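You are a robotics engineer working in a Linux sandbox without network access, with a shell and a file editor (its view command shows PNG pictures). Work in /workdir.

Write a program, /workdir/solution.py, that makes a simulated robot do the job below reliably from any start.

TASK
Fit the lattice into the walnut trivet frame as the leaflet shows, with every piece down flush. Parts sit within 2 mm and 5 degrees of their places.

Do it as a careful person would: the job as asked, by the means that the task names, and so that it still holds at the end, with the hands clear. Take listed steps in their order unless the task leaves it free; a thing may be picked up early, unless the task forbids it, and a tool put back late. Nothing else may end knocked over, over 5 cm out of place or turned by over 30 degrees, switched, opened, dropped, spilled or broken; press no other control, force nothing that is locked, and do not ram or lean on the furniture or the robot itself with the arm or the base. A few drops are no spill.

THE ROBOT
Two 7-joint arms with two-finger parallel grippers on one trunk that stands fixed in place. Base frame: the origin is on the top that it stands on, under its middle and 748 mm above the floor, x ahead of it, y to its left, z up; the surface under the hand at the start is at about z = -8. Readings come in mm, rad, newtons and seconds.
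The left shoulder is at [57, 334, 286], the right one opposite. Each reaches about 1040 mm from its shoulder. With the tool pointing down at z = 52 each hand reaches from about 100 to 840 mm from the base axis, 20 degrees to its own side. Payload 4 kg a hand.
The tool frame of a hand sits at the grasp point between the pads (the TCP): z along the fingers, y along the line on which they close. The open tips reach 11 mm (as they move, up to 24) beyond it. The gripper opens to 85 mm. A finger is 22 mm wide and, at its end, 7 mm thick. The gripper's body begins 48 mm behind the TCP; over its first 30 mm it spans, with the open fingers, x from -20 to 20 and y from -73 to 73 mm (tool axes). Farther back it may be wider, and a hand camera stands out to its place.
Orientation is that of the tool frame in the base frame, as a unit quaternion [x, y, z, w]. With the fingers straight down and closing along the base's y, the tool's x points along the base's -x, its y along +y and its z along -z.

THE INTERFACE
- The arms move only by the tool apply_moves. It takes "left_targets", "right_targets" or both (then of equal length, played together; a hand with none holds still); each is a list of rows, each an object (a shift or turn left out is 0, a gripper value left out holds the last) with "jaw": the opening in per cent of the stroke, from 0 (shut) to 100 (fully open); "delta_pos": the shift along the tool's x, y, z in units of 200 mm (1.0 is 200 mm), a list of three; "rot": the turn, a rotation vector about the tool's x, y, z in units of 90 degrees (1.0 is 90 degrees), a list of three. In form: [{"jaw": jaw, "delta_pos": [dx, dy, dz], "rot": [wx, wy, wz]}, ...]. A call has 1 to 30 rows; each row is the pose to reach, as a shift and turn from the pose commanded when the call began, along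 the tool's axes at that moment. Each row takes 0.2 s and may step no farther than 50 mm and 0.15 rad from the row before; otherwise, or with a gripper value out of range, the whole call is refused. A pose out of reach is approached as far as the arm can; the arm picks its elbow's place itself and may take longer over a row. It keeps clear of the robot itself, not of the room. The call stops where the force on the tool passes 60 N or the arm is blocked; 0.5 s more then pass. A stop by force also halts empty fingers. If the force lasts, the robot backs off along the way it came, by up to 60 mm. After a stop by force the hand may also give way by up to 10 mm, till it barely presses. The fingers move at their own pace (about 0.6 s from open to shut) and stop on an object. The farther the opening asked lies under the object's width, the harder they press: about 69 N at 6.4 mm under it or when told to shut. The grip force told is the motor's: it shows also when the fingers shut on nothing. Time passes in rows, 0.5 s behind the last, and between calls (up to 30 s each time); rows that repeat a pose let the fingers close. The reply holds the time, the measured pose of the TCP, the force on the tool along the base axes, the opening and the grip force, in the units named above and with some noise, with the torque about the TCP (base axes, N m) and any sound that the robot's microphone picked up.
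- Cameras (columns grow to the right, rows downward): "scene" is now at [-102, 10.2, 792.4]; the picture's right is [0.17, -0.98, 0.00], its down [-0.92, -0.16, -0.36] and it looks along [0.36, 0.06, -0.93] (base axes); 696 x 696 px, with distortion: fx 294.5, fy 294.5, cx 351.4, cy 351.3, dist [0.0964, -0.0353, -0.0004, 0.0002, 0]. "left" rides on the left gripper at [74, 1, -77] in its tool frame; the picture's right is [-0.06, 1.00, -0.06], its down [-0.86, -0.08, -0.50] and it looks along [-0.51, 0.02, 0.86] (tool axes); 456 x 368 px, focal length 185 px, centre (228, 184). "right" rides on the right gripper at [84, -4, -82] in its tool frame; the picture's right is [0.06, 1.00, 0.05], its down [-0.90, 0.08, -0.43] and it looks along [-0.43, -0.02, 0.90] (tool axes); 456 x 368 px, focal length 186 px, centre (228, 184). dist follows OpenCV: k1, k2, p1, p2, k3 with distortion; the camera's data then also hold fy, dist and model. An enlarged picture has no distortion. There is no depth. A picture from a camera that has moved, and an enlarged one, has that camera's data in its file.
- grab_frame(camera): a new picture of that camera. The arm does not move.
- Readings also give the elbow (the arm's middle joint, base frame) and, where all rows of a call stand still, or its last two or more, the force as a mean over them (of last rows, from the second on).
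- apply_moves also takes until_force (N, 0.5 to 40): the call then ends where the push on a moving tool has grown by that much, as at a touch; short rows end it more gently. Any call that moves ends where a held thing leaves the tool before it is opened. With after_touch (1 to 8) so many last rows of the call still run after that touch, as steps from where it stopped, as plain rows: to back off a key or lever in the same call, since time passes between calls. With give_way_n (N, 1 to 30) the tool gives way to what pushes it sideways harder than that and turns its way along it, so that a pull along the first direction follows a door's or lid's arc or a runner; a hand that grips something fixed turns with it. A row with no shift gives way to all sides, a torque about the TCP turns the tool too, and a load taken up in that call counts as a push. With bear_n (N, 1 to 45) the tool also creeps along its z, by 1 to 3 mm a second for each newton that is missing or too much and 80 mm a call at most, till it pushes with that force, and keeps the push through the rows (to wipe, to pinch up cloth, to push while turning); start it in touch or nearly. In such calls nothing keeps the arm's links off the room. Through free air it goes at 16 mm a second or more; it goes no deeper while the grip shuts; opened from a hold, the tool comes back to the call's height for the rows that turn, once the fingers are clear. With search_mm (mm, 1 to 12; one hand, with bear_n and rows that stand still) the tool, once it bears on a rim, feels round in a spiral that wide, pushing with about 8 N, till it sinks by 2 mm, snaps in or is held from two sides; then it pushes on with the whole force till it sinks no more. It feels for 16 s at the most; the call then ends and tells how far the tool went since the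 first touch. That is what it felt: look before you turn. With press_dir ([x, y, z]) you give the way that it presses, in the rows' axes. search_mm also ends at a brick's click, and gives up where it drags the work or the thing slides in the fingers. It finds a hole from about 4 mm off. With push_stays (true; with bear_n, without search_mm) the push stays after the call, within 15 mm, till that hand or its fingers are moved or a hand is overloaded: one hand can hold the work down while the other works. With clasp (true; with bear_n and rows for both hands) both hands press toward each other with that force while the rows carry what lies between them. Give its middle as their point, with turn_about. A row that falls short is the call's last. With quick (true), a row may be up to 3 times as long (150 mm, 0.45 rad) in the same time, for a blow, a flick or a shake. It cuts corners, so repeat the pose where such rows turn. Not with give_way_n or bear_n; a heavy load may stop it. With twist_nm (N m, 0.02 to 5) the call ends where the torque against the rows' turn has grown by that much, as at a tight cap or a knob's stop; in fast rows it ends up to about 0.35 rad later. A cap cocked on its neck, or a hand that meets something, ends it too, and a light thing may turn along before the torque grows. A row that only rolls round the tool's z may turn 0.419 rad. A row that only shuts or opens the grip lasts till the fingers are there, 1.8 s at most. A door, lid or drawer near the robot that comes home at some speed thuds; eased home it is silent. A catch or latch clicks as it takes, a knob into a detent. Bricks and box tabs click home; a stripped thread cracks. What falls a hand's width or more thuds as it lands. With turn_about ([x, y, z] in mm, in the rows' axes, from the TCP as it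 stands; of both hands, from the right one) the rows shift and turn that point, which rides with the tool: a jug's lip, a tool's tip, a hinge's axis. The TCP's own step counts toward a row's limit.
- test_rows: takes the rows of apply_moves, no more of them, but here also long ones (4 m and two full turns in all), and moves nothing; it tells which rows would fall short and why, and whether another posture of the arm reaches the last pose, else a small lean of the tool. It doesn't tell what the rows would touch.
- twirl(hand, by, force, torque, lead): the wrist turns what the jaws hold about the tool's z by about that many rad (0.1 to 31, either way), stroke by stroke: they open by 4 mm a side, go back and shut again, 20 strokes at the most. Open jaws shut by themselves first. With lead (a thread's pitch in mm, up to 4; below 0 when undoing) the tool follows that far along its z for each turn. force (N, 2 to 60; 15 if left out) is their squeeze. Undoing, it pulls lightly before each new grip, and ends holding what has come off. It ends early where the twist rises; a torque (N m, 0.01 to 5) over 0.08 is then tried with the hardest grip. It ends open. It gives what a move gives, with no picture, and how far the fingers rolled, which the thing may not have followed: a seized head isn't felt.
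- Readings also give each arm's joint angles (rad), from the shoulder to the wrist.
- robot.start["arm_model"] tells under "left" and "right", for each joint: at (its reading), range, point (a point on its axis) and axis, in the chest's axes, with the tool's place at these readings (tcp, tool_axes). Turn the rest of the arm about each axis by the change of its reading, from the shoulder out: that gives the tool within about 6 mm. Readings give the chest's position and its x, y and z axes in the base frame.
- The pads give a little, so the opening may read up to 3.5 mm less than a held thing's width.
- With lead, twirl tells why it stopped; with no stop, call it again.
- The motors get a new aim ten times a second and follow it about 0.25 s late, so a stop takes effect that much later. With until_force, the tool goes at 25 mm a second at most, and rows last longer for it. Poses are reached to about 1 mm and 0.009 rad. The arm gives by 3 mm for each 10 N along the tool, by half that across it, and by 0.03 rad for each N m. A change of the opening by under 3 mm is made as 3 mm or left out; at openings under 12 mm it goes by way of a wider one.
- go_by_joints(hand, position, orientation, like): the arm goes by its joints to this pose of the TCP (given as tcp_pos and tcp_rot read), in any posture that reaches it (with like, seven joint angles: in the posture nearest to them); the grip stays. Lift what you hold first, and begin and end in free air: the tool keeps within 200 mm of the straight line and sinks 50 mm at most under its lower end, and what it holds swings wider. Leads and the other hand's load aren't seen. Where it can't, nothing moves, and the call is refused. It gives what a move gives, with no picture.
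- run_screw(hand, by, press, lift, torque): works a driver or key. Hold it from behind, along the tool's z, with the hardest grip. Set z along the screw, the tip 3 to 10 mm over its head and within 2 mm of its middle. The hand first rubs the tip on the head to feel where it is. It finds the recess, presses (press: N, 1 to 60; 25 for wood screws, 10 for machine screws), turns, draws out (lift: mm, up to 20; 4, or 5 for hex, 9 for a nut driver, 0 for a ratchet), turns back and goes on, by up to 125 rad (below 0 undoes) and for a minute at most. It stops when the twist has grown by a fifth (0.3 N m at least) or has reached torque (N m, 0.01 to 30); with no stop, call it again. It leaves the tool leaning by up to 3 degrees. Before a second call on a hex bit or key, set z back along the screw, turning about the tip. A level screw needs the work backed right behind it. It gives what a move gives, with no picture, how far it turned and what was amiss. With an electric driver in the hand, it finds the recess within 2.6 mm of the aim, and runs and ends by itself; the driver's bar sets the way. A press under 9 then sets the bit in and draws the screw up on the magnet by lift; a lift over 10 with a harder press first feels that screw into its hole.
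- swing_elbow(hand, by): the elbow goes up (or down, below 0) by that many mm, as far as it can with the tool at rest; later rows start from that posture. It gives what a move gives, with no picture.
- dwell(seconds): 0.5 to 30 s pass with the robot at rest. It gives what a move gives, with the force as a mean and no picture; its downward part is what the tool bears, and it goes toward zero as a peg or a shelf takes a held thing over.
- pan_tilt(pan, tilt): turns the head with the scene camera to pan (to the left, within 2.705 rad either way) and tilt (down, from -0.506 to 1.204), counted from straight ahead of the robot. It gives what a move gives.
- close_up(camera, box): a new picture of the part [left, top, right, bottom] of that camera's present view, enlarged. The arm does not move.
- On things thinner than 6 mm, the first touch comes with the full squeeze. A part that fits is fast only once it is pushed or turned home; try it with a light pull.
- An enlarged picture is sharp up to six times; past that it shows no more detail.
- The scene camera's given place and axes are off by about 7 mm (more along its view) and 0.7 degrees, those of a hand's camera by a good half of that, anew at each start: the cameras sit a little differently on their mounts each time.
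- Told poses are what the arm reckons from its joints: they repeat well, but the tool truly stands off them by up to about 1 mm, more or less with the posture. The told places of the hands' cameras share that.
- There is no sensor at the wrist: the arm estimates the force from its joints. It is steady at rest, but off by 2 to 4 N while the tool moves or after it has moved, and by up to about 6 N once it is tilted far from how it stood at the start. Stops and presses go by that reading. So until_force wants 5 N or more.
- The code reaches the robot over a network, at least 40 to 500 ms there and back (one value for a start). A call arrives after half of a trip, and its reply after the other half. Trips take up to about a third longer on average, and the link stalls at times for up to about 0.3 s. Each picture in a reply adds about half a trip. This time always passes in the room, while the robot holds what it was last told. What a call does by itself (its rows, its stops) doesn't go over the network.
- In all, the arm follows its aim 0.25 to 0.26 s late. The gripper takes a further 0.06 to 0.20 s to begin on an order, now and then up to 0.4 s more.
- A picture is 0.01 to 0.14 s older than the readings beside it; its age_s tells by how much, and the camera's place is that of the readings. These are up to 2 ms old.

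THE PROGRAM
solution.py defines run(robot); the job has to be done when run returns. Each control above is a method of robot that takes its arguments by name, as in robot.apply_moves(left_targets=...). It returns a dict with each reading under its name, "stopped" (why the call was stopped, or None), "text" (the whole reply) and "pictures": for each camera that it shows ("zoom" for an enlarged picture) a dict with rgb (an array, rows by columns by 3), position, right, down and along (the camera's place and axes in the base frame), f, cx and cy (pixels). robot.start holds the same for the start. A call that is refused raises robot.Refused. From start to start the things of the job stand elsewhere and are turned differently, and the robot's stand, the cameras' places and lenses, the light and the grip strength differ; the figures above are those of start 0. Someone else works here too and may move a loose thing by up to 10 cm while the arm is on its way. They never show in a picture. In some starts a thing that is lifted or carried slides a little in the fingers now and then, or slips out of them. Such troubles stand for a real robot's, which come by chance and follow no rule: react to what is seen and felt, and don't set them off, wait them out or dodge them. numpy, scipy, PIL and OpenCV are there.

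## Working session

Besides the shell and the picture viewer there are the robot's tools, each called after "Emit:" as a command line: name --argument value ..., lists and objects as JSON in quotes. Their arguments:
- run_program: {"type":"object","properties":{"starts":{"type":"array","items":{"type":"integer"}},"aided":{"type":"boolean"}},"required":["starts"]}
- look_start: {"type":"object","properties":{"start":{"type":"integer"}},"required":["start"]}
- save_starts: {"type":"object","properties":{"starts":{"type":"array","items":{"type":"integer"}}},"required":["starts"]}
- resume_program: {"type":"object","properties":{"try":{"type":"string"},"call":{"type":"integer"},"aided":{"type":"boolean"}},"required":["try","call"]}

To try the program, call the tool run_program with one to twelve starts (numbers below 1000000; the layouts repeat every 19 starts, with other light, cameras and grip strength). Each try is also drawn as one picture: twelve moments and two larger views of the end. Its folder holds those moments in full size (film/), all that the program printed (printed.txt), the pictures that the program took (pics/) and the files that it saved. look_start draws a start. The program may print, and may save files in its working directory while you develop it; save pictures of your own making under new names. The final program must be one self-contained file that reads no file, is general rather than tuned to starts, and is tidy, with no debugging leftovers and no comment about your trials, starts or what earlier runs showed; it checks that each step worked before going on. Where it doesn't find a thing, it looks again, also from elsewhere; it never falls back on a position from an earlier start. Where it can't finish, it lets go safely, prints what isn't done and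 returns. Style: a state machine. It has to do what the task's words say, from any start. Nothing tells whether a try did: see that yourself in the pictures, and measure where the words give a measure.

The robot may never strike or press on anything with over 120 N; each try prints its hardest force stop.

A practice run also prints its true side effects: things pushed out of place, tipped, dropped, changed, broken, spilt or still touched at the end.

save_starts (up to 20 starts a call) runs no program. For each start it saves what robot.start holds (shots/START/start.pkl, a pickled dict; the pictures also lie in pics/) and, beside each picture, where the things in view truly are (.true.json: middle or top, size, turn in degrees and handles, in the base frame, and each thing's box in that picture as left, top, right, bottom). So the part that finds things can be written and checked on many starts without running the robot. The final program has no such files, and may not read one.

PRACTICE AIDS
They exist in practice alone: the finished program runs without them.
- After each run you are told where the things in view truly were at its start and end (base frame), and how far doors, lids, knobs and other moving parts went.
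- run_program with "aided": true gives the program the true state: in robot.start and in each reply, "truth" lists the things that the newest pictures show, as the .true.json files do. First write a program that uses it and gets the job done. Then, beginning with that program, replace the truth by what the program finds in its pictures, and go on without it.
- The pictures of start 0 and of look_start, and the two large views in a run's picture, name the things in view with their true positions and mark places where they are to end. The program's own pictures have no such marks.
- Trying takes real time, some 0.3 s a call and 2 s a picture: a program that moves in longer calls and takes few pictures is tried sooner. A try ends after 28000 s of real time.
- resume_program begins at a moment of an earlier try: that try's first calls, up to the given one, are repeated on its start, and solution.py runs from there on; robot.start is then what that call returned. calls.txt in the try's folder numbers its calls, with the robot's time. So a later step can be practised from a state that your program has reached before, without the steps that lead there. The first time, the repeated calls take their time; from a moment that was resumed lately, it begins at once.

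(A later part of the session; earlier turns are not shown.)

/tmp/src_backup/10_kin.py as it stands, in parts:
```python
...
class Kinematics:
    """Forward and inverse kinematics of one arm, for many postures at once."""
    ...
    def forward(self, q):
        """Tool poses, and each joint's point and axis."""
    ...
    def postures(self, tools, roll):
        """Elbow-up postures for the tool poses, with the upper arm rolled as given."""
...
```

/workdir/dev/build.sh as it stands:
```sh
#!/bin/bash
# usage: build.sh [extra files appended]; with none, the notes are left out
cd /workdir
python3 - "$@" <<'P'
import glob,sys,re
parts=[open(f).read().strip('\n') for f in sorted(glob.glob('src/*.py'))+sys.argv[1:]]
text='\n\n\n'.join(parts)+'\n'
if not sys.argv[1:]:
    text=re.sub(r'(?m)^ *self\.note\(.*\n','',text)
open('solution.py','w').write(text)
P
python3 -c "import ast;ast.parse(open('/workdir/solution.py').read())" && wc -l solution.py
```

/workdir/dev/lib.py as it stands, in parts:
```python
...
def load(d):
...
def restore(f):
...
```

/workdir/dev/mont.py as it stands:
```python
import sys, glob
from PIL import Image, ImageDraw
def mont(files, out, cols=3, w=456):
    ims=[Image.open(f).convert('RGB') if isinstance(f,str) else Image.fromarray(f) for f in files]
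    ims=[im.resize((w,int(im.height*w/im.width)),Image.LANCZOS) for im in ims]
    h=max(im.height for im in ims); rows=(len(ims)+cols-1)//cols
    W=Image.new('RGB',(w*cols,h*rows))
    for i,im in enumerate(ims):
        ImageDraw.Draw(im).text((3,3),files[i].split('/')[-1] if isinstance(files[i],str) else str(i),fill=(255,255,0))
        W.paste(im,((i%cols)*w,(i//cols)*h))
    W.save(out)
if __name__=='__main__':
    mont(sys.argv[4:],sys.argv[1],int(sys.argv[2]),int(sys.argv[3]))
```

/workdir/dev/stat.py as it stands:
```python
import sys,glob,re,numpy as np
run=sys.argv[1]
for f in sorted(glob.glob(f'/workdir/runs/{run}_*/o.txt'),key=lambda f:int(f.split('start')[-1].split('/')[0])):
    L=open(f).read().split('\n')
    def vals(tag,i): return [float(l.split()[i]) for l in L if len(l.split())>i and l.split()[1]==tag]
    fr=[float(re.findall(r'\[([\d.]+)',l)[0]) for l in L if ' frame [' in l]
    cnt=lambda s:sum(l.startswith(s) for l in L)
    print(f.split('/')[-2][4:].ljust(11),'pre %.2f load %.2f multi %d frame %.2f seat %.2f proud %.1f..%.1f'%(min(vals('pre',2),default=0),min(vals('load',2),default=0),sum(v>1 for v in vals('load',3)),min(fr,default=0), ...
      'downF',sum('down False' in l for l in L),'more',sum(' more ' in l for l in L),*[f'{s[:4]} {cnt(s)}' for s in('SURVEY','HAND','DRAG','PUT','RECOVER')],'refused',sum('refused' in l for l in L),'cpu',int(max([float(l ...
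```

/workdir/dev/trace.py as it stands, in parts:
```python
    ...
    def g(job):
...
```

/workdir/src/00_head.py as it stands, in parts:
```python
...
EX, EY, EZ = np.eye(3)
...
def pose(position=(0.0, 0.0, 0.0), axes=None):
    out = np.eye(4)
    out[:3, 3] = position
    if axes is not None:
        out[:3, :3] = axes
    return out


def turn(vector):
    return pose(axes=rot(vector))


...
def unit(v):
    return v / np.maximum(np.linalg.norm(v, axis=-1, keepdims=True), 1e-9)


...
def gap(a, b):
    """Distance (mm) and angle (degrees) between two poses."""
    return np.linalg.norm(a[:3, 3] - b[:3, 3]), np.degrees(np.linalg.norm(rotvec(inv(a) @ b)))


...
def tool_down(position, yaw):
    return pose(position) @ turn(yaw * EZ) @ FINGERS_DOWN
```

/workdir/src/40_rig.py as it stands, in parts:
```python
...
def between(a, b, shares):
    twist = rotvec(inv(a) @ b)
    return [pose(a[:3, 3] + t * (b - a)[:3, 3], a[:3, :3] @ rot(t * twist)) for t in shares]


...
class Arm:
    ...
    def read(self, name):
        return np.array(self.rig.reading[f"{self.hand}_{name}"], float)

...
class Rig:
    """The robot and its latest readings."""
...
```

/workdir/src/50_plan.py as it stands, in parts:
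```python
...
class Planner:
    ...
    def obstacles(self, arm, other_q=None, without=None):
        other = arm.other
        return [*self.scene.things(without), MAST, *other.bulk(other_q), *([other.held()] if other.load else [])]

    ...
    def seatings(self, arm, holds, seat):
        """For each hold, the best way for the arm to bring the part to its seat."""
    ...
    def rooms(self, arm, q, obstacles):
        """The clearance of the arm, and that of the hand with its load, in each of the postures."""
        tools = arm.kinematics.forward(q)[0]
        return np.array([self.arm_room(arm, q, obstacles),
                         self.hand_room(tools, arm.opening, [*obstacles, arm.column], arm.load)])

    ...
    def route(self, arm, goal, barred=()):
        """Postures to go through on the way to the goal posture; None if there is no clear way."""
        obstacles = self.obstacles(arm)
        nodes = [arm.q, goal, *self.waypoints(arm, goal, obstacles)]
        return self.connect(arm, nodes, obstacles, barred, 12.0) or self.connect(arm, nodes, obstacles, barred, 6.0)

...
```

Emit:
run_program --starts '[117,4021,4023,4024,4025,4027,4018,4019,4022,4026,4012,4015]'

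```text
start 117: the program ran to its end; ended at 771 s after 652 calls; force stops 0; side effects: none; picture: runs/027_start117/film.png
truly, at the start (base frame, mm): long lattice strip middle [471.0, 367.0, 2.0], turned 106.0 degrees; long lattice strip middle [190.0, 156.0, -4.0], turned 81.0 degrees; long lattice strip middle [344.0, 340.0, 12.0], turned 93.0 degrees; long lattice strip middle [395.0, 343.0, 12.0], turned 93.0 degrees; cherry corner brace middle [239.0, -62.0, 15.0], turned -165.0 degrees; cherry corner brace middle [492.0, -114.0, 2.0], turned -138.0 degrees; cherry corner brace middle [115.0, -170.0, 2.0], turned 86.0 degrees; cherry corner brace middle [236.0, -161.0, 2.0], turned 159.0 degrees; red notched brace middle [353.0, -128.0, 12.0], turned -165.0 degrees; red notched brace middle [436.0, -226.0, 12.0], turned 101.0 degrees; walnut trivet frame middle [354.0, 65.0, 17.0], turned -87.0 degrees; strip holder middle [318.0, 339.0, 1.0], turned -87.0 degrees; brace holder middle [371.0, -185.0, 1.0], turned -79.0 degrees; trivet leaflet middle [644.0, 86.0, 128.0], turned -89.0 degrees
truly, at the end (base frame, mm): 
The far lower strip is in.
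The near lower strip is in.
The left upper strip is in.
The right upper strip is in.
The lower red brace is in.
The upper red brace is in.
The far left corner brace is in.
The far right corner brace is in.
The near left corner brace is in.
The near right corner brace is in.
Done: every piece is in and down flush.

start 4021: the program ran to its end; ended at 799 s after 613 calls; force stops 0; side effects: none; picture: runs/027_start4021/film.png
truly, at the start (base frame, mm): long lattice strip middle [125.0, 252.0, 1.0], turned -4.0 degrees; long lattice strip middle [330.0, 318.0, 10.0], turned 97.0 degrees; long lattice strip middle [379.0, 324.0, 10.0], turned 97.0 degrees; long lattice strip middle [428.0, 330.0, 10.0], turned 97.0 degrees; cherry corner brace middle [84.0, 15.0, 1.0], turned 90.0 degrees; cherry corner brace middle [451.0, -160.0, 1.0], turned -49.0 degrees; cherry corner brace middle [175.0, -179.0, 1.0], turned -164.0 degrees; cherry corner brace middle [201.0, -276.0, 1.0], turned -88.0 degrees; red notched brace middle [300.0, -105.0, 1.0], turned -170.0 degrees; red notched brace middle [389.0, -285.0, 10.0], turned 95.0 degrees; trivet leaflet middle [615.0, 5.0, 123.0], turned -93.0 degrees; strip holder middle [355.0, 321.0, 0.0], turned -83.0 degrees; walnut trivet frame middle [308.0, 53.0, 16.0], turned -89.0 degrees; brace holder middle [330.0, -239.0, 0.0], turned -85.0 degrees
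truly, at the end (base frame, mm): long lattice strip middle [278.0, 53.0, 18.0], turned -89.0 degrees; long lattice strip middle [339.0, 55.0, 18.0], turned 91.0 degrees; long lattice strip middle [309.0, 23.0, 18.0], turned 1.0 degrees; long lattice strip middle [308.0, 84.0, 18.0], turned 1.0 degrees; cherry corner brace middle [249.0, -9.0, 18.0], turned 137.0 degrees; cherry corner brace middle [246.0, 113.0, 18.0], turned 46.0 degrees; cherry corner brace middle [368.0, 116.0, 18.0], turned -44.0 degrees; cherry corner brace middle [370.0, -6.0, 18.0], turned -134.0 degrees; red notched brace middle [309.0, 54.0, 18.0], turned -44.0 degrees; red notched brace middle [309.0, 54.0, 18.0], turned 46.0 degrees; strip holder middle [354.0, 321.0, 0.0], turned -83.0 degrees
The far lower strip is in.
The near lower strip is in.
The left upper strip is in.
The right upper strip is in.
The lower red brace is in.
The upper red brace is in.
The far left corner brace is in.
The far right corner brace is in.
The near left corner brace is in.
The near right corner brace is in.
Done: every piece is in and down flush.

start 4023: the program ran to its end; ended at 839 s after 735 calls; force stops 0; side effects: none; picture: runs/027_start4023/film.png
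truly, at the start (base frame, mm): long lattice strip middle [217.0, 458.0, 16.0], turned 6.0 degrees; long lattice strip middle [227.0, 342.0, 17.0], turned 151.0 degrees; long lattice strip middle [374.0, 426.0, 17.0], turned 87.0 degrees; long lattice strip middle [429.0, 423.0, 17.0], turned 87.0 degrees; cherry corner brace middle [227.0, 117.0, 31.0], turned 74.0 degrees; cherry corner brace middle [442.0, -91.0, 8.0], turned 108.0 degrees; cherry corner brace middle [176.0, 43.0, 8.0], turned -103.0 degrees; cherry corner brace middle [129.0, -163.0, 1.0], turned -38.0 degrees; red notched brace middle [297.0, -292.0, 14.0], turned -95.0 degrees; red notched brace middle [375.0, -204.0, 17.0], turned 93.0 degrees; walnut trivet frame middle [354.0, 136.0, 23.0], turned -95.0 degrees; brace holder middle [312.0, -152.0, 6.0], turned -87.0 degrees; strip holder middle [347.0, 428.0, 6.0], turned -93.0 degrees; trivet leaflet middle [645.0, 123.0, 134.0], turned -92.0 degrees
truly, at the end (base frame, mm): long lattice strip middle [321.0, 139.0, 26.0], turned -95.0 degrees; long lattice strip middle [387.0, 133.0, 26.0], turned 85.0 degrees; long lattice strip middle [351.0, 103.0, 26.0], turned -5.0 degrees; long lattice strip middle [357.0, 170.0, 26.0], turned -5.0 degrees; cherry corner brace middle [293.0, 209.0, 26.0], turned -140.0 degrees; cherry corner brace middle [426.0, 197.0, 26.0], turned 130.0 degrees; cherry corner brace middle [416.0, 64.0, 26.0], turned -140.0 degrees; cherry corner brace middle [282.0, 75.0, 26.0], turned 130.0 degrees; red notched brace middle [355.0, 136.0, 26.0], turned -50.0 degrees; red notched brace middle [354.0, 136.0, 26.0], turned 40.0 degrees; strip holder middle [347.0, 428.0, 6.0], turned -93.0 degrees
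The far lower strip is in.
The near lower strip is in.
The left upper strip is in.
PICK: the part slipped out of the fingers
The right upper strip is in.
The lower red brace is in.
The upper red brace is in.
The far left corner brace is in.
The far right corner brace is in.
The near left corner brace is in.
The near right corner brace is in.
Done: every piece is in and down flush.

start 4024: the program ran to its end; ended at 670 s after 654 calls; force stops 0; side effects: none; picture: runs/027_start4024/film.png
truly, at the start (base frame, mm): long lattice strip middle [260.0, -285.0, 14.0], turned 95.0 degrees; long lattice strip middle [311.0, -280.0, 14.0], turned 95.0 degrees; long lattice strip middle [362.0, -276.0, 14.0], turned 95.0 degrees; long lattice strip middle [414.0, -271.0, 14.0], turned 95.0 degrees; cherry corner brace middle [121.0, -199.0, 4.0], turned -25.0 degrees; cherry corner brace middle [263.0, -391.0, 14.0], turned 161.0 degrees; cherry corner brace middle [207.0, -116.0, -2.0], turned 75.0 degrees; cherry corner brace middle [569.0, -291.0, 4.0], turned 77.0 degrees; red notched brace middle [400.0, 384.0, 14.0], turned -16.0 degrees; red notched brace middle [421.0, 239.0, 14.0], turned 108.0 degrees; trivet leaflet middle [631.0, 11.0, 132.0], turned -88.0 degrees; walnut trivet frame middle [359.0, -5.0, 19.0], turned -90.0 degrees; brace holder middle [350.0, 272.0, 3.0], turned -72.0 degrees; strip holder middle [337.0, -278.0, 3.0], turned -85.0 degrees
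truly, at the end (base frame, mm): long lattice strip middle [328.0, -5.0, 22.0], turned 90.0 degrees; long lattice strip middle [392.0, -5.0, 22.0], turned 90.0 degrees; long lattice strip middle [360.0, 27.0, 22.0], turned 180.0 degrees; long lattice strip middle [360.0, -37.0, 22.0], turned 180.0 degrees; cherry corner brace middle [425.0, 58.0, 22.0], turned 134.0 degrees; cherry corner brace middle [297.0, 59.0, 22.0], turned -135.0 degrees; cherry corner brace middle [296.0, -70.0, 22.0], turned -45.0 degrees; cherry corner brace middle [424.0, -69.0, 22.0], turned -135.0 degrees; red notched brace middle [360.0, -5.0, 22.0], turned -45.0 degrees; red notched brace middle [360.0, -5.0, 22.0], turned 44.0 degrees; strip holder middle [337.0, -278.0, 3.0], turned -85.0 degrees
The far lower strip is in.
The near lower strip is in.
The left upper strip is in.
The right upper strip is in.
The lower red brace is in.
The upper red brace is in.
The far left corner brace is in.
The far right corner brace is in.
The near left corner brace is in.
The near right corner brace is in.
Done: every piece is in and down flush.

start 4025: the program ran to its end; ended at 945 s after 842 calls; force stops 0; side effects: none; picture: runs/027_start4025/film.png
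truly, at the start (base frame, mm): long lattice strip middle [112.0, 250.0, 15.0], turned -168.0 degrees; long lattice strip middle [555.0, 352.0, 9.0], turned -87.0 degrees; long lattice strip middle [275.0, 322.0, 18.0], turned 110.0 degrees; long lattice strip middle [324.0, 340.0, 18.0], turned 110.0 degrees; cherry corner brace middle [489.0, -133.0, 9.0], turned 157.0 degrees; cherry corner brace middle [295.0, -341.0, 2.0], turned -83.0 degrees; cherry corner brace middle [257.0, -108.0, 21.0], turned 79.0 degrees; cherry corner brace middle [449.0, -327.0, 18.0], turned 95.0 degrees; red notched brace middle [399.0, -437.0, 9.0], turned 35.0 degrees; red notched brace middle [346.0, -264.0, 18.0], turned 6.0 degrees; brace holder middle [386.0, -264.0, 7.0], turned -85.0 degrees; trivet leaflet middle [648.0, 5.0, 136.0], turned -83.0 degrees; walnut trivet frame middle [375.0, 20.0, 24.0], turned -84.0 degrees; strip holder middle [251.0, 313.0, 7.0], turned -70.0 degrees
truly, at the end (base frame, mm): long lattice strip middle [343.0, 16.0, 26.0], turned 96.0 degrees; long lattice strip middle [408.0, 23.0, 26.0], turned -84.0 degrees; long lattice strip middle [372.0, 51.0, 26.0], turned -174.0 degrees; long lattice strip middle [379.0, -13.0, 26.0], turned 6.0 degrees; cherry corner brace middle [433.0, 91.0, 26.0], turned 141.0 degrees; cherry corner brace middle [318.0, -52.0, 26.0], turned 142.0 degrees; cherry corner brace middle [304.0, 76.0, 26.0], turned 51.0 degrees; cherry corner brace middle [447.0, -38.0, 26.0], turned -129.0 degrees; red notched brace middle [376.0, 20.0, 26.0], turned 141.0 degrees; red notched brace middle [376.0, 20.0, 26.0], turned 51.0 degrees
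The far lower strip is in.
INSERT: the part slipped out of the fingers
The near lower strip is in.
The left upper strip is in.
The right upper strip is in.
The lower red brace is in.
The upper red brace is in.
The far left corner brace is in.
The far right corner brace is in.
The near left corner brace is in.
The near right corner brace is in.
Done: every piece is in and down flush.

start 4027: the program ran to its end; ended at 913 s after 785 calls; force stops 0; side effects: none; picture: runs/027_start4027/film.png
truly, at the start (base frame, mm): long lattice strip middle [115.0, 109.0, 1.0], turned 24.0 degrees; long lattice strip middle [319.0, 335.0, 9.0], turned 84.0 degrees; long lattice strip middle [361.0, 260.0, 9.0], turned 85.0 degrees; long lattice strip middle [411.0, 256.0, 9.0], turned 85.0 degrees; cherry corner brace middle [123.0, -225.0, 1.0], turned 106.0 degrees; cherry corner brace middle [339.0, -435.0, 1.0], turned -26.0 degrees; cherry corner brace middle [230.0, -405.0, -6.0], turned -85.0 degrees; cherry corner brace middle [429.0, -200.0, -6.0], turned -50.0 degrees; red notched brace middle [354.0, -139.0, -6.0], turned 0.0 degrees; red notched brace middle [373.0, -322.0, 9.0], turned 91.0 degrees; trivet leaflet middle [601.0, -85.0, 121.0], turned -78.0 degrees; brace holder middle [318.0, -271.0, -1.0], turned -89.0 degrees; walnut trivet frame middle [334.0, 5.0, 15.0], turned -89.0 degrees; strip holder middle [337.0, 263.0, -1.0], turned -95.0 degrees
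truly, at the end (base frame, mm): 
The far lower strip is in.
The near lower strip is in.
The left upper strip is in.
The right upper strip is in.
The lower red brace is in.
The upper red brace is in.
The far left corner brace is in.
The far right corner brace is in.
The near left corner brace is in.
The near right corner brace is in.
Done: every piece is in and down flush.

start 4018: the program ran to its end; ended at 760 s after 687 calls; force stops 0; side effects: none; picture: runs/027_start4018/film.png
truly, at the start (base frame, mm): long lattice strip middle [350.0, 458.0, 7.0], turned -1.0 degrees; long lattice strip middle [609.0, 521.0, 0.0], turned 39.0 degrees; long lattice strip middle [670.0, 286.0, 17.0], turned 60.0 degrees; long lattice strip middle [716.0, 259.0, 17.0], turned 60.0 degrees; cherry corner brace middle [82.0, 150.0, 7.0], turned -139.0 degrees; cherry corner brace middle [268.0, 276.0, 7.0], turned 61.0 degrees; cherry corner brace middle [167.0, 113.0, 7.0], turned 33.0 degrees; cherry corner brace middle [147.0, -152.0, 17.0], turned -141.0 degrees; red notched brace middle [312.0, -100.0, 7.0], turned 105.0 degrees; red notched brace middle [105.0, -188.0, 17.0], turned 115.0 degrees; walnut trivet frame middle [385.0, 137.0, 23.0], turned -139.0 degrees; trivet leaflet middle [528.0, -163.0, 123.0], turned -141.0 degrees; brace holder middle [152.0, -71.0, 5.0], turned -140.0 degrees; strip holder middle [646.0, 300.0, 5.0], turned -120.0 degrees
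truly, at the end (base frame, mm): long lattice strip middle [408.0, 111.0, 25.0], turned -139.0 degrees; long lattice strip middle [364.0, 162.0, 25.0], turned -139.0 degrees; long lattice strip middle [361.0, 115.0, 25.0], turned -49.0 degrees; long lattice strip middle [411.0, 158.0, 25.0], turned 131.0 degrees; cherry corner brace middle [292.0, 144.0, 25.0], turned -94.0 degrees; cherry corner brace middle [379.0, 43.0, 25.0], turned -4.0 degrees; cherry corner brace middle [392.0, 231.0, 25.0], turned -4.0 degrees; cherry corner brace middle [480.0, 130.0, 25.0], turned -94.0 degrees; red notched brace middle [386.0, 137.0, 25.0], turned 86.0 degrees; red notched brace middle [386.0, 137.0, 25.0], turned -4.0 degrees
The far lower strip is in.
The near lower strip is in.
The left upper strip is in.
The right upper strip is in.
The lower red brace is in.
The upper red brace is in.
The far left corner brace is in.
The far right corner brace is in.
The near left corner brace is in.
The near right corner brace is in.
Done: every piece is in and down flush.

start 4019: the program ran to its end; ended at 796 s after 623 calls; force stops 0; side effects: none; picture: runs/027_start4019/film.png
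truly, at the start (base frame, mm): long lattice strip middle [766.0, 181.0, 0.0], turned -5.0 degrees; long lattice strip middle [690.0, -123.0, 0.0], turned -8.0 degrees; long lattice strip middle [791.0, 28.0, 9.0], turned 2.0 degrees; long lattice strip middle [793.0, -22.0, 9.0], turned 2.0 degrees; cherry corner brace middle [280.0, -112.0, 0.0], turned -105.0 degrees; cherry corner brace middle [349.0, -73.0, 0.0], turned 94.0 degrees; cherry corner brace middle [454.0, 191.0, 0.0], turned -155.0 degrees; cherry corner brace middle [124.0, -9.0, 0.0], turned -47.0 degrees; red notched brace middle [196.0, -198.0, 0.0], turned -65.0 degrees; red notched brace middle [223.0, -15.0, 9.0], turned 3.0 degrees; trivet leaflet middle [464.0, -294.0, 123.0], turned -174.0 degrees; walnut trivet frame middle [515.0, 30.0, 15.0], turned -174.0 degrees; brace holder middle [272.0, 42.0, -1.0], turned -177.0 degrees
truly, at the end (base frame, mm): long lattice strip middle [520.0, -1.0, 17.0], turned 7.0 degrees; long lattice strip middle [513.0, 60.0, 17.0], turned 7.0 degrees; long lattice strip middle [486.0, 27.0, 17.0], turned -83.0 degrees; long lattice strip middle [547.0, 33.0, 17.0], turned 97.0 degrees; cherry corner brace middle [462.0, -38.0, 17.0], turned -38.0 degrees; cherry corner brace middle [585.0, -24.0, 17.0], turned 52.0 degrees; cherry corner brace middle [571.0, 98.0, 17.0], turned 141.0 degrees; cherry corner brace middle [448.0, 84.0, 17.0], turned 52.0 degrees; red notched brace middle [516.0, 30.0, 17.0], turned 52.0 degrees; red notched brace middle [516.0, 30.0, 17.0], turned -39.0 degrees; trivet leaflet middle [464.0, -294.0, 123.0], turned -174.0 degrees
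The far lower strip is in.
The near lower strip is in.
The left upper strip is in.
The right upper strip is in.
The lower red brace is in.
The upper red brace is in.
The far left corner brace is in.
The far right corner brace is in.
The near left corner brace is in.
The near right corner brace is in.
Done: every piece is in and down flush.

start 4022: the program ran to its end; ended at 729 s after 646 calls; force stops 0; side effects: none; picture: runs/027_start4022/film.png
truly, at the start (base frame, mm): long lattice strip middle [758.0, 154.0, 1.0], turned -106.0 degrees; long lattice strip middle [686.0, -41.0, 2.0], turned 96.0 degrees; long lattice strip middle [845.0, -38.0, 10.0], turned 19.0 degrees; long lattice strip middle [861.0, -83.0, 10.0], turned 19.0 degrees; cherry corner brace middle [364.0, 187.0, 1.0], turned 107.0 degrees; cherry corner brace middle [286.0, 203.0, 1.0], turned 33.0 degrees; cherry corner brace middle [201.0, -231.0, 1.0], turned -54.0 degrees; cherry corner brace middle [385.0, -116.0, 1.0], turned -63.0 degrees; red notched brace middle [79.0, -33.0, 1.0], turned -93.0 degrees; red notched brace middle [191.0, -48.0, 10.0], turned 10.0 degrees; trivet leaflet middle [572.0, -275.0, 134.0], turned -179.0 degrees; walnut trivet frame middle [522.0, 7.0, 15.0], turned -176.0 degrees; brace holder middle [232.0, 13.0, 0.0], turned -170.0 degrees
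truly, at the end (base frame, mm): long lattice strip middle [525.0, -23.0, 18.0], turned -176.0 degrees; long lattice strip middle [521.0, 37.0, 18.0], turned 4.0 degrees; long lattice strip middle [553.0, 9.0, 18.0], turned 94.0 degrees; long lattice strip middle [493.0, 5.0, 18.0], turned 94.0 degrees; cherry corner brace middle [467.0, -57.0, 18.0], turned 139.0 degrees; cherry corner brace middle [587.0, -49.0, 18.0], turned -131.0 degrees; cherry corner brace middle [578.0, 71.0, 18.0], turned -40.0 degrees; cherry corner brace middle [459.0, 62.0, 18.0], turned -131.0 degrees; red notched brace middle [523.0, 7.0, 18.0], turned 139.0 degrees; red notched brace middle [523.0, 7.0, 18.0], turned 49.0 degrees; trivet leaflet middle [572.0, -275.0, 134.0], turned -179.0 degrees
The far lower strip is in.
The near lower strip is in.
The left upper strip is in.
The right upper strip is in.
The lower red brace is in.
The upper red brace is in.
The far left corner brace is in.
The far right corner brace is in.
The near left corner brace is in.
The near right corner brace is in.
Done: every piece is in and down flush.

start 4026: the program ran to its end; ended at 778 s after 692 calls; force stops 0; side effects: none; picture: runs/027_start4026/film.png
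truly, at the start (base frame, mm): long lattice strip middle [272.0, -200.0, 13.0], turned -29.0 degrees; long lattice strip middle [233.0, -106.0, 15.0], turned -178.0 degrees; long lattice strip middle [231.0, -57.0, 15.0], turned -178.0 degrees; long lattice strip middle [229.0, -8.0, 15.0], turned -178.0 degrees; cherry corner brace middle [631.0, 174.0, 0.0], turned 89.0 degrees; cherry corner brace middle [636.0, 30.0, 6.0], turned -93.0 degrees; cherry corner brace middle [630.0, -154.0, 6.0], turned -175.0 degrees; cherry corner brace middle [667.0, 213.0, 6.0], turned -109.0 degrees; red notched brace middle [748.0, 197.0, 6.0], turned 98.0 degrees; red notched brace middle [825.0, 105.0, 15.0], turned -170.0 degrees; trivet leaflet middle [463.0, 366.0, 127.0], turned 0.0 degrees; walnut trivet frame middle [494.0, 66.0, 21.0], turned 4.0 degrees; strip holder middle [232.0, -82.0, 5.0], turned 2.0 degrees
truly, at the end (base frame, mm): 
The far lower strip is in.
The near lower strip is in.
The left upper strip is in.
The right upper strip is in.
The lower red brace is in.
The upper red brace is in.
The far left corner brace is in.
The far right corner brace is in.
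The near left corner brace is in.
The near right corner brace is in.
Done: every piece is in and down flush.

start 4012: the program ran to its end; ended at 619 s after 665 calls; force stops 0; side effects: none; picture: runs/027_start4012/film.png
truly, at the start (base frame, mm): long lattice strip middle [471.0, 367.0, 2.0], turned 106.0 degrees; long lattice strip middle [189.0, 157.0, -4.0], turned 82.0 degrees; long lattice strip middle [344.0, 340.0, 12.0], turned 93.0 degrees; long lattice strip middle [395.0, 343.0, 12.0], turned 93.0 degrees; cherry corner brace middle [239.0, -62.0, 15.0], turned -165.0 degrees; cherry corner brace middle [492.0, -114.0, 2.0], turned -138.0 degrees; cherry corner brace middle [115.0, -170.0, 2.0], turned 86.0 degrees; cherry corner brace middle [236.0, -161.0, 2.0], turned 159.0 degrees; red notched brace middle [353.0, -128.0, 12.0], turned -165.0 degrees; red notched brace middle [436.0, -226.0, 12.0], turned 101.0 degrees; strip holder middle [318.0, 339.0, 1.0], turned -87.0 degrees; walnut trivet frame middle [354.0, 65.0, 17.0], turned -87.0 degrees; brace holder middle [371.0, -185.0, 1.0], turned -79.0 degrees; trivet leaflet middle [644.0, 87.0, 128.0], turned -89.0 degrees
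truly, at the end (base frame, mm): 
The far lower strip is in.
The near lower strip is in.
The left upper strip is in.
The right upper strip is in.
The lower red brace is in.
The upper red brace is in.
The far left corner brace is in.
The far right corner brace is in.
The near left corner brace is in.
The near right corner brace is in.
Done: every piece is in and down flush.

start 4015: the program ran to its end; ended at 946 s after 901 calls; force stops 0; side effects: none; picture: runs/027_start4015/film.png
truly, at the start (base frame, mm): long lattice strip middle [246.0, 377.0, 14.0], turned 169.0 degrees; long lattice strip middle [336.0, 549.0, 15.0], turned -167.0 degrees; long lattice strip middle [482.0, 410.0, 19.0], turned 62.0 degrees; long lattice strip middle [529.0, 384.0, 19.0], turned 62.0 degrees; cherry corner brace middle [217.0, 39.0, 2.0], turned 94.0 degrees; cherry corner brace middle [363.0, -295.0, 2.0], turned -174.0 degrees; cherry corner brace middle [529.0, -135.0, 2.0], turned 147.0 degrees; cherry corner brace middle [192.0, -109.0, 9.0], turned 46.0 degrees; red notched brace middle [548.0, 127.0, 2.0], turned -112.0 degrees; red notched brace middle [424.0, -182.0, 19.0], turned 86.0 degrees; strip holder middle [458.0, 423.0, 8.0], turned -118.0 degrees; walnut trivet frame middle [382.0, 130.0, 25.0], turned -94.0 degrees; brace holder middle [369.0, -122.0, 8.0], turned -94.0 degrees; trivet leaflet middle [696.0, 148.0, 132.0], turned -93.0 degrees
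truly, at the end (base frame, mm): long lattice strip middle [349.0, 132.0, 27.0], turned 86.0 degrees; long lattice strip middle [416.0, 128.0, 27.0], turned 87.0 degrees; long lattice strip middle [385.0, 164.0, 27.0], turned -4.0 degrees; long lattice strip middle [381.0, 97.0, 27.0], turned -4.0 degrees; cherry corner brace middle [312.0, 69.0, 27.0], turned -48.0 degrees; cherry corner brace middle [320.0, 201.0, 27.0], turned -139.0 degrees; cherry corner brace middle [445.0, 60.0, 27.0], turned 41.0 degrees; cherry corner brace middle [453.0, 192.0, 27.0], turned 132.0 degrees; red notched brace middle [383.0, 131.0, 27.0], turned -48.0 degrees; red notched brace middle [383.0, 131.0, 27.0], turned 41.0 degrees; strip holder middle [458.0, 423.0, 8.0], turned -119.0 degrees
The far lower strip is in.
The near lower strip is in.
The left upper strip is in.
The right upper strip is in.
The lower red brace is in.
The upper red brace is in.
The far left corner brace is in.
The far right corner brace is in.
HAND_OVER: the left arm has no clear way
The near left corner brace is in.
INSERT: the left arm has no clear way
INSERT: the left arm has no clear way
INSERT: the left arm has no clear way
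The near right corner brace is in.
Done: every piece is in and down flush.
```

```bash
cd /workdir; dev/build.sh >/dev/null; cp solution.py /tmp/final_v2.py; python3 dev/stat.py 027 | cut -c1-150; grep -A48 "\-> near left corner" runs/027_start4015/o.txt | grep -vE "press|frame|seated|^PRESS|^RECOVER" | cut -c1-150 | head -52
```

```text
start117    pre 0.80 load 0.74 multi 1 frame 0.74 seat 0.77 proud -0.2..0.2 downF 2 more 0 SURV 2 HAND 1 DRAG 0 PUT 0 RECO 0 refused 0 cpu 18
start4012   pre 0.73 load 0.76 multi 0 frame 0.71 seat 0.75 proud -0.5..0.3 downF 1 more 0 SURV 2 HAND 1 DRAG 0 PUT 0 RECO 0 refused 0 cpu 22
start4015   pre 0.80 load 0.77 multi 0 frame 0.70 seat 0.73 proud -0.2..0.4 downF 0 more 0 SURV 4 HAND 5 DRAG 1 PUT 1 RECO 4 refused 18 cpu 18
start4018   pre 0.75 load 0.67 multi 3 frame 0.69 seat 0.75 proud -0.4..0.1 downF 0 more 0 SURV 2 HAND 1 DRAG 0 PUT 0 RECO 0 refused 0 cpu 19
start4019   pre 0.75 load 0.73 multi 2 frame 0.69 seat 0.77 proud -0.2..0.3 downF 0 more 0 SURV 2 HAND 0 DRAG 0 PUT 0 RECO 0 refused 0 cpu 13
start4021   pre 0.76 load 0.73 multi 1 frame 0.63 seat 0.76 proud -0.2..0.2 downF 1 more 0 SURV 2 HAND 0 DRAG 0 PUT 0 RECO 0 refused 0 cpu 23
start4022   pre 0.84 load 0.74 multi 1 frame 0.72 seat 0.77 proud -0.3..0.2 downF 0 more 0 SURV 2 HAND 2 DRAG 0 PUT 0 RECO 0 refused 0 cpu 11
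start4023   pre 0.84 load 0.75 multi 1 frame 0.70 seat 0.83 proud -0.5..0.3 downF 0 more 0 SURV 3 HAND 1 DRAG 0 PUT 0 RECO 1 refused 0 cpu 25
start4024   pre 0.84 load 0.74 multi 0 frame 0.69 seat 0.71 proud -0.3..0.3 downF 0 more 0 SURV 2 HAND 1 DRAG 0 PUT 0 RECO 0 refused 1 cpu 18
start4025   pre 0.84 load 0.74 multi 0 frame 0.67 seat 0.76 proud -0.6..0.3 downF 0 more 0 SURV 4 HAND 1 DRAG 1 PUT 0 RECO 1 refused 0 cpu 13
start4026   pre 0.78 load 0.72 multi 2 frame 0.72 seat 0.81 proud -0.3..0.1 downF 0 more 0 SURV 3 HAND 1 DRAG 1 PUT 0 RECO 0 refused 0 cpu 29
start4027   pre 0.76 load 0.74 multi 0 frame 0.66 seat 0.65 proud -0.2..0.3 downF 0 more 0 SURV 3 HAND 4 DRAG 1 PUT 0 RECO 0 refused 1 cpu 14
  -> near left corner brace left [ 363. -295.    2.] cost 4.5 off -31 lean -0 w 20 open 34
PICK t=610
  100 pre 0.89 <-0.1 0.2 0.2|0.4 0.1 0.0> F [-0.  0. -0.] w 33.9
  101 at <-0.1 -0.5 0.5|0.2 -0.1 0.1> F [ 4. -2.  2.] w 33.9
INSPECT t=626
  102 load 0.80 1 0.00 <1.3 -2.1 0.4|0.2 -0.2 -2.0> F [ 0. -0. -2.] w 20.3
HAND_OVER t=626
  103 meet <499.6 -185.1 92.9|43.9 -12.4 -8.8> <6.2 -0.0 26.1|178.5 -0.0 -23.5> <-32.3 22.5 -0.5|-2.4 125.9 -126.6> F [ 0. -0. -2.] w 20.3
    refused go_by_joints it found no way there; nothing moved
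    refused go_by_joints it found no way there; nothing moved
    refused go_by_joints it found no way there; nothing moved
    refused go_by_joints it found no way there; nothing moved
  !! Setback('the left arm has no clear way') 
INSPECT t=631
  104 load 0.83 1 0.00 <0.1 -0.5 0.1|0.2 0.1 -0.0> F [ 2. -1. -3.] w 20.3
HAND_OVER t=631
  105 meet <442.2 -176.4 100.5|6.0 -130.9 -55.2> <6.2 -0.0 -26.1|-0.0 -15.0 0.0> <-32.4 23.0 -0.7|-2.4 125.7 -126.8> F [ 2. -1. -3.] w 20.3
    refused go_by_joints it found no way there; nothing moved
  106 load 0.82 1 0.00 <-0.5 1.5 -0.1|0.1 0.2 -0.0> F [-1. -3. -2.] w 20.3
  107 both [-0.2 -3.  -2.6] F [1. 1. 0.] w 6.4
INSPECT t=668
  108 load 0.83 1 0.00 <0.0 -0.0 -0.2|0.0 -0.2 0.1> F [2. 1. 0.] w 6.4
INSERT t=668
  110 load 0.83 1 0.00 <-0.2 0.2 -0.1|-0.0 0.4 -0.1> F [1. 1. 4.] w 6.4
  111 down True <-0.1 -0.0 -0.5|0.0 0.0 0.0> <-0.1 0.0 -0.6|0.1 0.2 -0.1> F [1. 3. 2.] w 6.4
CHOOSE t=702
DRAG t=702
  116 drag [-19.     6.25   0.  ] <0.3 -0.2 -0.8|-0.0 0.0 -0.1> F [-0.  0.  1.] w 12.8
  117 dragged <-17.6 -7.6 -0.7|-0.0 0.1 0.1> F [ 3. -1.  5.] w 12.8
SURVEY t=721
  118 survey [0.84 0.81 0.6 ] 1 F [-2.  1. -2.] w 84.8
  parts c[204  43   2]
  cpu 18
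CHOOSE t=728
  -> near right corner brace right [204.  43.   2.] cost 4.6 off 31 lean 0 w 20 open 34
PICK t=728
  120 pre 0.82 <-0.4 0.3 0.1|-0.3 -0.0 -0.2> F [0. 1. 1.] w 34.4
  121 at <0.1 0.2 1.0|-0.1 0.0 0.0> F [-2.  1.  6.] w 34.4
INSPECT t=775
  122 load 0.80 1 0.00 <-0.1 0.2 0.1|-0.1 0.5 -0.1> F [ 2.  3. -1.] w 20.3
HAND_OVER t=775
  123 meet <499.6 -185.1 92.9|132.8 16.9 -9.2> <-6.2 -0.0 -26.1|23.5 0.0 178.5> <31.6 21.2 0.1|90.0 -0.1 0.6> F [ 2.  3. -1.] w 20.3
```

```bash
cd /workdir && grep -A60 "123 meet" runs/027_start4015/o.txt | grep -vE "press|frame|seated|^PRESS|^RECOVER" | uniq -c | cut -c1-120 | head -30; ls runs/027_start4015 | grep -v "^n[0-9]"; cat > /tmp/a.py <<'P'
exec(open('/workdir/dev/lib.py').read())
job,D=restore('runs/027_start4015/n126_load.pkl'); P=job.planner; arm=job.arm
w=P.seatings(arm,[arm.grip],job.seat)[0]; print(arm.hand,arm.q,w.q,w.cost,arm.kinematics.limits.T,sep='\n')
barred=[]
for i in range(4):
    r=P.route(arm,w.q,barred); q=np.linspace(arm.q,r[0],30); T=arm.kinematics.forward(q)[0][:,:3,3]
    print(len(r),r[0],T[-1].round(),'sink',(T[[0,-1],2].min()-T[:,2].min()).round(),'astray',np.linalg.norm(T-np.linspace(T[0],T[-1],30),axis=1).max().round(),P.rooms(arm,q,P.obstacles(arm)).min(1))
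    barred.append((arm.q,r[0]))
P
python3 /tmp/a.py
```

```text
      1   123 meet <499.6 -185.1 92.9|132.8 16.9 -9.2> <-6.2 -0.0 -26.1|23.5 0.0 178.5> <31.6 21.2 0.1|90.0 -0.1 0.6> F 
      1   124 load 0.82 1 0.00 <0.4 0.9 0.2|-0.1 -0.1 0.4> F [-0.  3. -0.] w 20.3
      1   125 both [ 1.   3.5 -0.1] F [ 1.  1. -0.] w 6.4
      1 INSPECT t=807
      1   126 load 0.84 1 0.00 <0.2 0.5 0.6|0.0 -0.4 0.2> F [ 1.  2. -1.] w 6.4
      1 INSERT t=807
      4     refused go_by_joints it found no way there; nothing moved
      1   !! Setback('the left arm has no clear way') 
      1 INSPECT t=807
      1   127 load 0.83 1 0.00 <0.1 0.0 0.0|-0.0 0.0 0.0> F [ 1.  2. -1.] w 6.4
      1 INSERT t=807
      4     refused go_by_joints it found no way there; nothing moved
      1   !! Setback('the left arm has no clear way') 
      1 INSPECT t=807
      1   128 load 0.84 1 0.00 <-0.0 -0.0 -0.0|-0.0 0.0 0.0> F [ 1.  2. -1.] w 6.4
      1 INSERT t=807
      4     refused go_by_joints it found no way there; nothing moved
      1   !! Setback('the left arm has no clear way') 
      1 PUT_DOWN t=807
      1     refused go_by_joints it found no way there; nothing moved
      1 SURVEY t=828
      1   129 survey [0.83 0.8  0.79] 1 F [ 2.  0. -2.] w 84.8
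      1   parts c[ 577 -149    9]
      1   cpu 16
      1 CHOOSE t=839
      1   -> near right corner brace left [ 577. -149.    9.] cost 0.2 off 0 lean -0 w 6 open 20
      1 PICK t=839
      1   131 pre 0.92 <0.0 -0.8 -0.5|-0.4 0.3 -0.1> F [ 1. -3. -1.] w 20.0
      1   132 at <-0.1 0.3 0.0|0.1 -0.2 -0.2> F [ 2. -0. -1.] w 20.0
      1 INSPECT t=882
calls.txt
end.pkl
film
film.png
o.txt
pics
printed.txt
solution.py
start.pkl
left
[ 0.64  0.76 -0.06  1.78 -1.79  0.36 -2.48]
[ 0.81  0.58 -0.    1.79  0.01  1.03  0.04]
0.1667961844115357
[[-3.05 -2.2  -3.05  0.03 -3.05 -2.04 -3.05]
 [ 3.05  2.2   3.05  2.53  3.05  2.04  3.05]]
1 [ 0.81  0.58 -0.    1.79  0.01  1.03  0.04] [316.  63. 115.] sink 8.0 astray 112.0 [30. 20.]
2 [ 0.77  0.53  0.05  1.71 -0.78  0.87 -1.41] [ 330. -135.  194.] sink 0.0 astray 48.0 [30. 20.]
2 [ 0.74  0.61  0.    1.76 -0.84  0.76 -1.3 ] [ 330. -135.  144.] sink 0.0 astray 36.0 [30. 20.]
2 [ 0.67  0.74  0.02  1.62 -0.83  0.82 -1.25] [ 390. -135.  114.] sink 0.0 astray 38.0 [30. 20.]
```

```bash
cd /workdir && awk '$2>800 && $2<812' runs/027_start4015/calls.txt | head -8; cat > dev/refuse.py <<'P'
import pickle
def run(robot):
    rig = Rig.__new__(Rig); rig.robot, rig.reading = robot, robot.start
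    S = pickle.loads(START); K = Kinematics(S, 'left'); R = np.random.default_rng(0); log = []
    def go(q):
        T = K.forward(q)[0][0]; q0 = np.array(rig.reading['left_joint angles'])
        try:
            rig.reading = robot.go_by_joints(hand='left', position=T[:3, 3].tolist(), like=list(q), orientation=Rotation.from_matrix(T[:3, :3]).as_quat().tolist()); ok = 1
        except robot.Refused as e:
            ok = 0
        log.append((q0, q, ok, float(rig.reading['left_gripper_width']), np.array(rig.reading['left_joint angles'])))
    for i in range(260):
        if i == 200:
            rig.reading = robot.apply_moves(left_targets=[{'jaw': 40}] * 2)
        a = R.uniform(0, 6.28)
        T = pose(R.uniform((300, -150, 150), (450, 150, 260))) @ turn(R.choice([0, .5, .9]) * np.array([np.cos(a), np.sin(a), 0])) @ tool_down((0, 0, 0), R.uniform(0, 6.28))
        q, ok = K.postures(T[None], 0.0)
        if ok[0]: go(q[0])
    pickle.dump(log, open('log.pkl', 'wb'))
    print(len(log), sum(l[2] for l in log))
P
python3 - <<'P'
import pickle
S=pickle.load(open('/workdir/runs/027_start4015/start.pkl','rb')); S={k:v for k,v in S.items() if k not in('pictures','text')}
open('/tmp/st.py','w').write('START=%r\n'%pickle.dumps(S))
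P
dev/build.sh /tmp/st.py dev/refuse.py
```

```text
709 801.1 s apply_moves
710 802.9 s apply_moves
711 805.5 s go_by_joints
712 807.0 s apply_moves
713 807.1 s close_up
714 807.3 s close_up
715 807.6 s close_up
716 807.8 s close_up
2117 solution.py
```

Emit:
resume_program --try "027_start4015" --call 712

```text
start 4015: the program ran to its end; ended at 2296 s after 222 calls; force stops 0; side effects: none; picture: runs/028_start4015/film.png
truly, at the start (base frame, mm): long lattice strip middle [246.0, 377.0, 14.0], turned 169.0 degrees; long lattice strip middle [336.0, 549.0, 15.0], turned -167.0 degrees; long lattice strip middle [482.0, 410.0, 19.0], turned 62.0 degrees; long lattice strip middle [529.0, 384.0, 19.0], turned 62.0 degrees; cherry corner brace middle [217.0, 39.0, 2.0], turned 94.0 degrees; cherry corner brace middle [363.0, -295.0, 2.0], turned -174.0 degrees; cherry corner brace middle [529.0, -135.0, 2.0], turned 147.0 degrees; cherry corner brace middle [192.0, -109.0, 9.0], turned 46.0 degrees; red notched brace middle [548.0, 127.0, 2.0], turned -112.0 degrees; red notched brace middle [424.0, -182.0, 19.0], turned 86.0 degrees; strip holder middle [458.0, 423.0, 8.0], turned -118.0 degrees; walnut trivet frame middle [382.0, 130.0, 25.0], turned -94.0 degrees; brace holder middle [369.0, -122.0, 8.0], turned -94.0 degrees; trivet leaflet middle [696.0, 148.0, 132.0], turned -93.0 degrees
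truly, at the end (base frame, mm): 
221 212
```

```bash
cd /workdir && cat > /tmp/a.py <<'P'
exec(open('/workdir/dev/lib.py').read())
K=Kinematics(pickle.load(open('runs/027_start4015/start.pkl','rb')),'left'); L=pickle.load(open('runs/028_start4015/log.pkl','rb')); rows=[]
for q0,q,ok,w,q1 in L:
    T=K.forward(np.linspace(q0,q,40))[0]; p=T[:,:3,3]; g=T[:,2,:3]
    ang=lambda a,b:np.degrees(np.arccos(np.clip(a@b,-1,1)))
    tilt=ang(g,-EZ); ends=ang(g[0],g[-1])
    rows.append((ok,w,p[[0,-1],2].min()-p[:,2].min(),np.linalg.norm(p-np.linspace(p[0],p[-1],40),axis=1).max(),tilt.max()-tilt[[0,-1]].max(),ends,ang(g,g[0]).max(),ang(g,g[0]).max()-ends,np.minimum(ang(g,g[0]),ang(g,g[-1])).max(),np.abs(q1-q).max(),*np.abs(q-q0)[4:]))
R=np.array(rows); np.set_printoptions(precision=1)
print('ok w sink astray extra_tilt ends max_from0 excess min_both dq d5 d6 d7'); print(R[R[:,0]==0]); 
for held in(1,0):
    G=R[(R[:,0]==1)&((R[:,1]<10)==held)]; print(len(G),np.percentile(G,[50,90,100],axis=0),sep='\n')
P
python3 /tmp/a.py
```

```text
ok w sink astray extra_tilt ends max_from0 excess min_both dq d5 d6 d7
[[  0.    6.4   0.  115.7   1.4  44.3  81.8  37.5  45.4   5.2   1.8   0.7   5.2]
 [  0.    6.4   0.   21.6   0.   72.9  72.9   0.   38.8   2.2   0.5   0.    2.2]
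 [  0.    6.4   0.  101.4   0.1  44.3  73.6  29.3  42.7   4.    1.8   0.6   4. ]
 [  0.    6.4   0.   59.    0.   41.9  71.5  29.6  51.6   4.5   2.3   0.1   4.5]
 [  0.    6.4   2.2  15.3   0.   28.   67.3  39.3  67.3   5.1   0.    0.8   5.1]
 [  0.    6.4  11.4  39.8   0.   79.1  79.1   0.   56.8   2.9   0.8   0.1   2.9]
 [  0.    6.4   0.   57.5   0.6  78.1  80.9   2.8  64.5   3.8   1.    0.9   3.8]
 [  0.    6.4   1.3  30.5   0.   59.7  70.5  10.8  65.7   5.7   0.1   1.    5.7]
 [  0.    6.4   0.    5.6   0.   28.7  28.7   0.   18.8   2.3   0.4   0.4   2.3]]
165
[[  1.    0.    0.1  24.5   0.   28.9  36.4   0.   22.7   0.    0.6   0.4   1.7]
 [  1.    6.4  21.8  99.8   0.1  56.6  63.7  11.   42.7   0.1   1.7   0.9   3.8]
 [  1.    6.4  81.  226.4  11.6  80.8 114.1  63.7 102.8   0.4   3.6   1.8   5. ]]
47
[[  1.   33.9   0.   15.9   0.   28.8  32.8   0.   21.7   0.    0.5   0.3   1.9]
 [  1.   33.9  24.1 109.6   0.   51.8  80.1   6.3  47.1   0.1   1.4   0.9   4.3]
 [  1.   33.9  72.5 151.6  10.4 102.5 107.7  57.3  75.6   0.1   2.1   1.8   5.3]]
```

```bash
cd /workdir && cat >> /tmp/a.py <<'P'
print('---'); H=R[(R[:,1]>4)&(R[:,1]<10)]; print(len(H)); G=H[H[:,0]==1]; print(G[np.argsort(-G[:,6])][:7])
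P
python3 /tmp/a.py | sed -n '/---/,$p'
```

```text
---
57
[[  1.    6.4   7.1  30.8   0.   77.1  77.1   0.   46.3   0.1   0.2   0.1   2.3]
 [  1.    6.4  51.9 220.6   0.   72.3  72.3   0.   47.1   0.1   3.3   0.4   3.5]
 [  1.    6.4  26.2  37.1   0.   51.6  65.7  14.1  38.6   0.    0.8   0.2   3.8]
 [  1.    6.4  81.  190.2   0.   63.2  63.2   0.   35.2   0.    2.3   0.7   0.1]
 [  1.    6.4  19.1  59.    0.   56.9  56.9  -0.   28.2   0.1   1.1   0.6   0.4]
 [  1.    6.4   0.    2.1   0.   56.9  56.9   0.   36.3   0.    0.2   0.1   3.3]
 [  1.    6.4   1.6  34.2   0.   56.6  56.6   0.   38.1   0.    0.5   0.4   2.2]]
```

```bash
cd /workdir && cat > /tmp/a.py <<'P'
exec(open('/workdir/dev/lib.py').read())
K=Kinematics(pickle.load(open('runs/027_start4015/start.pkl','rb')),'left'); L=pickle.load(open('runs/028_start4015/log.pkl','rb')); rows=[]
q0=np.array([0.64,0.76,-0.06,1.78,-1.79,0.36,-2.48])
L+=[(q0,np.array(q),0,6.4,0) for q in ([0.81,0.58,0,1.79,0.01,1.03,0.04],[0.77,0.53,0.05,1.71,-0.78,0.87,-1.41],[0.74,0.61,0,1.76,-0.84,0.76,-1.3])]
ang=lambda a,b:np.degrees(np.arccos(np.clip(a@b,-1,1)))
for q0,q,ok,w,_ in L:
    if not 4<w<10: continue
    T=K.forward(np.linspace(q0,q,40))[0]; g=T[:,2,:3]; arc=unit(np.linspace(g[0],g[-1],40)); S=np.array(between(T[0],T[-1],np.linspace(0,1,40)))
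    rows.append((ok,ang(g,arc.T).min(1).max(),ang(g,g[0]).max()-ang(g[0],g[-1]),ang(g[0],g[-1]),max(gap(a,b)[1] for a,b in zip(T,S)),np.diag(ang(g,S[:,2,:3].T)).max(),ang(g[0],-EZ),ang(g[-1],-EZ),T[0,2,3],T[-1,2,3],q0[5],q[5],q[6]))
R=np.array(rows); np.set_printoptions(precision=1); print('ok offarc excess ends offslerp offslerp_g tilt0 tilt1 z0 z1 q6 q6 q7')
print(R[R[:,0]==0]); G=R[R[:,0]==1]; print(G[np.argsort(-G[:,1])][:6]); print(G[np.argsort(-G[:,2])][:3])
P
python3 /tmp/a.py
```

```text
ok offarc excess ends offslerp offslerp_g tilt0 tilt1 z0 z1 q6 q6 q7
[[  0.   44.8  37.5  44.3 178.5  61.8  44.3   0.  112.2 151.8   0.4   1.1   2.7]
 [  0.   14.5   0.   72.9   4.2   3.8  44.3  51.6 112.2 252.9   0.4   0.4  -0.3]
 [  0.   40.9  29.3  44.3 179.5  55.5  44.3   0.  112.2 153.1   0.4   0.9   1.5]
 [  0.   51.3  29.6  41.9 175.8  58.5  44.3  28.6 112.2 192.2   0.4   0.3   2. ]
 [  0.   67.3  39.3  28.  175.7  80.6  28.6  51.6 194.8 215.3   1.    1.8   2.9]
 [  0.   45.    0.   79.1  29.4  28.5  28.7  51.6 154.4 158.6   1.4   1.3  -3. ]
 [  0.   58.2   2.8  78.1 177.   71.5  28.8  51.6 257.9 245.    1.8   0.9   2.8]
 [  0.   62.9  10.8  59.7 177.4  69.   28.7  51.6 208.8 248.9   0.4   1.5  -2.8]
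 [  0.   13.4   0.   28.7   9.    8.4   0.1  28.6 190.5 152.6   0.9   1.3   2.6]
 [  0.   24.4   9.9  46.9 179.6  42.8  44.5  14.8 112.3 113.2   0.4   1.    0. ]
 [  0.   16.2   0.   53.    2.9   2.9  44.5  32.9 112.3 194.1   0.4   0.9  -1.4]
 [  0.   14.3   0.   53.2   3.2   3.1  44.5  32.8 112.3 145.5   0.4   0.8  -1.3]]
[[  1.   33.1   0.   72.3 179.1  36.7  44.3  51.6 112.2 203.4   0.4   0.8   1. ]
 [  1.   32.4   0.   51.4 179.5  52.1   0.2  51.6 164.3 257.4   0.9   1.5  -1.7]
 [  1.   32.3  14.1  51.6  32.6  29.9  51.6   0.  215.4 218.6   1.5   1.3  -2.9]
 [  1.   28.8   0.   77.1  10.7   9.6  51.5  28.6 213.9 213.8   1.6   1.6   2.5]
 [  1.   27.6   4.7  51.6 177.5  53.6  51.6   0.  246.3 237.6   1.1   1.3   0.9]
 [  1.   27.3   0.   51.4 176.8  50.4   0.2  51.6 184.6 214.3   1.2   1.6   0.2]]
[[  1.   27.   23.6   7.4 175.4  27.   51.7  51.6 157.1 250.4   0.9   1.5  -1.7]
 [  1.   32.3  14.1  51.6  32.6  29.9  51.6   0.  215.4 218.6   1.5   1.3  -2.9]
 [  1.   17.4   5.3  28.7 177.1  32.4  28.7   0.  208.8 189.9   0.4   0.9   0.3]]
```

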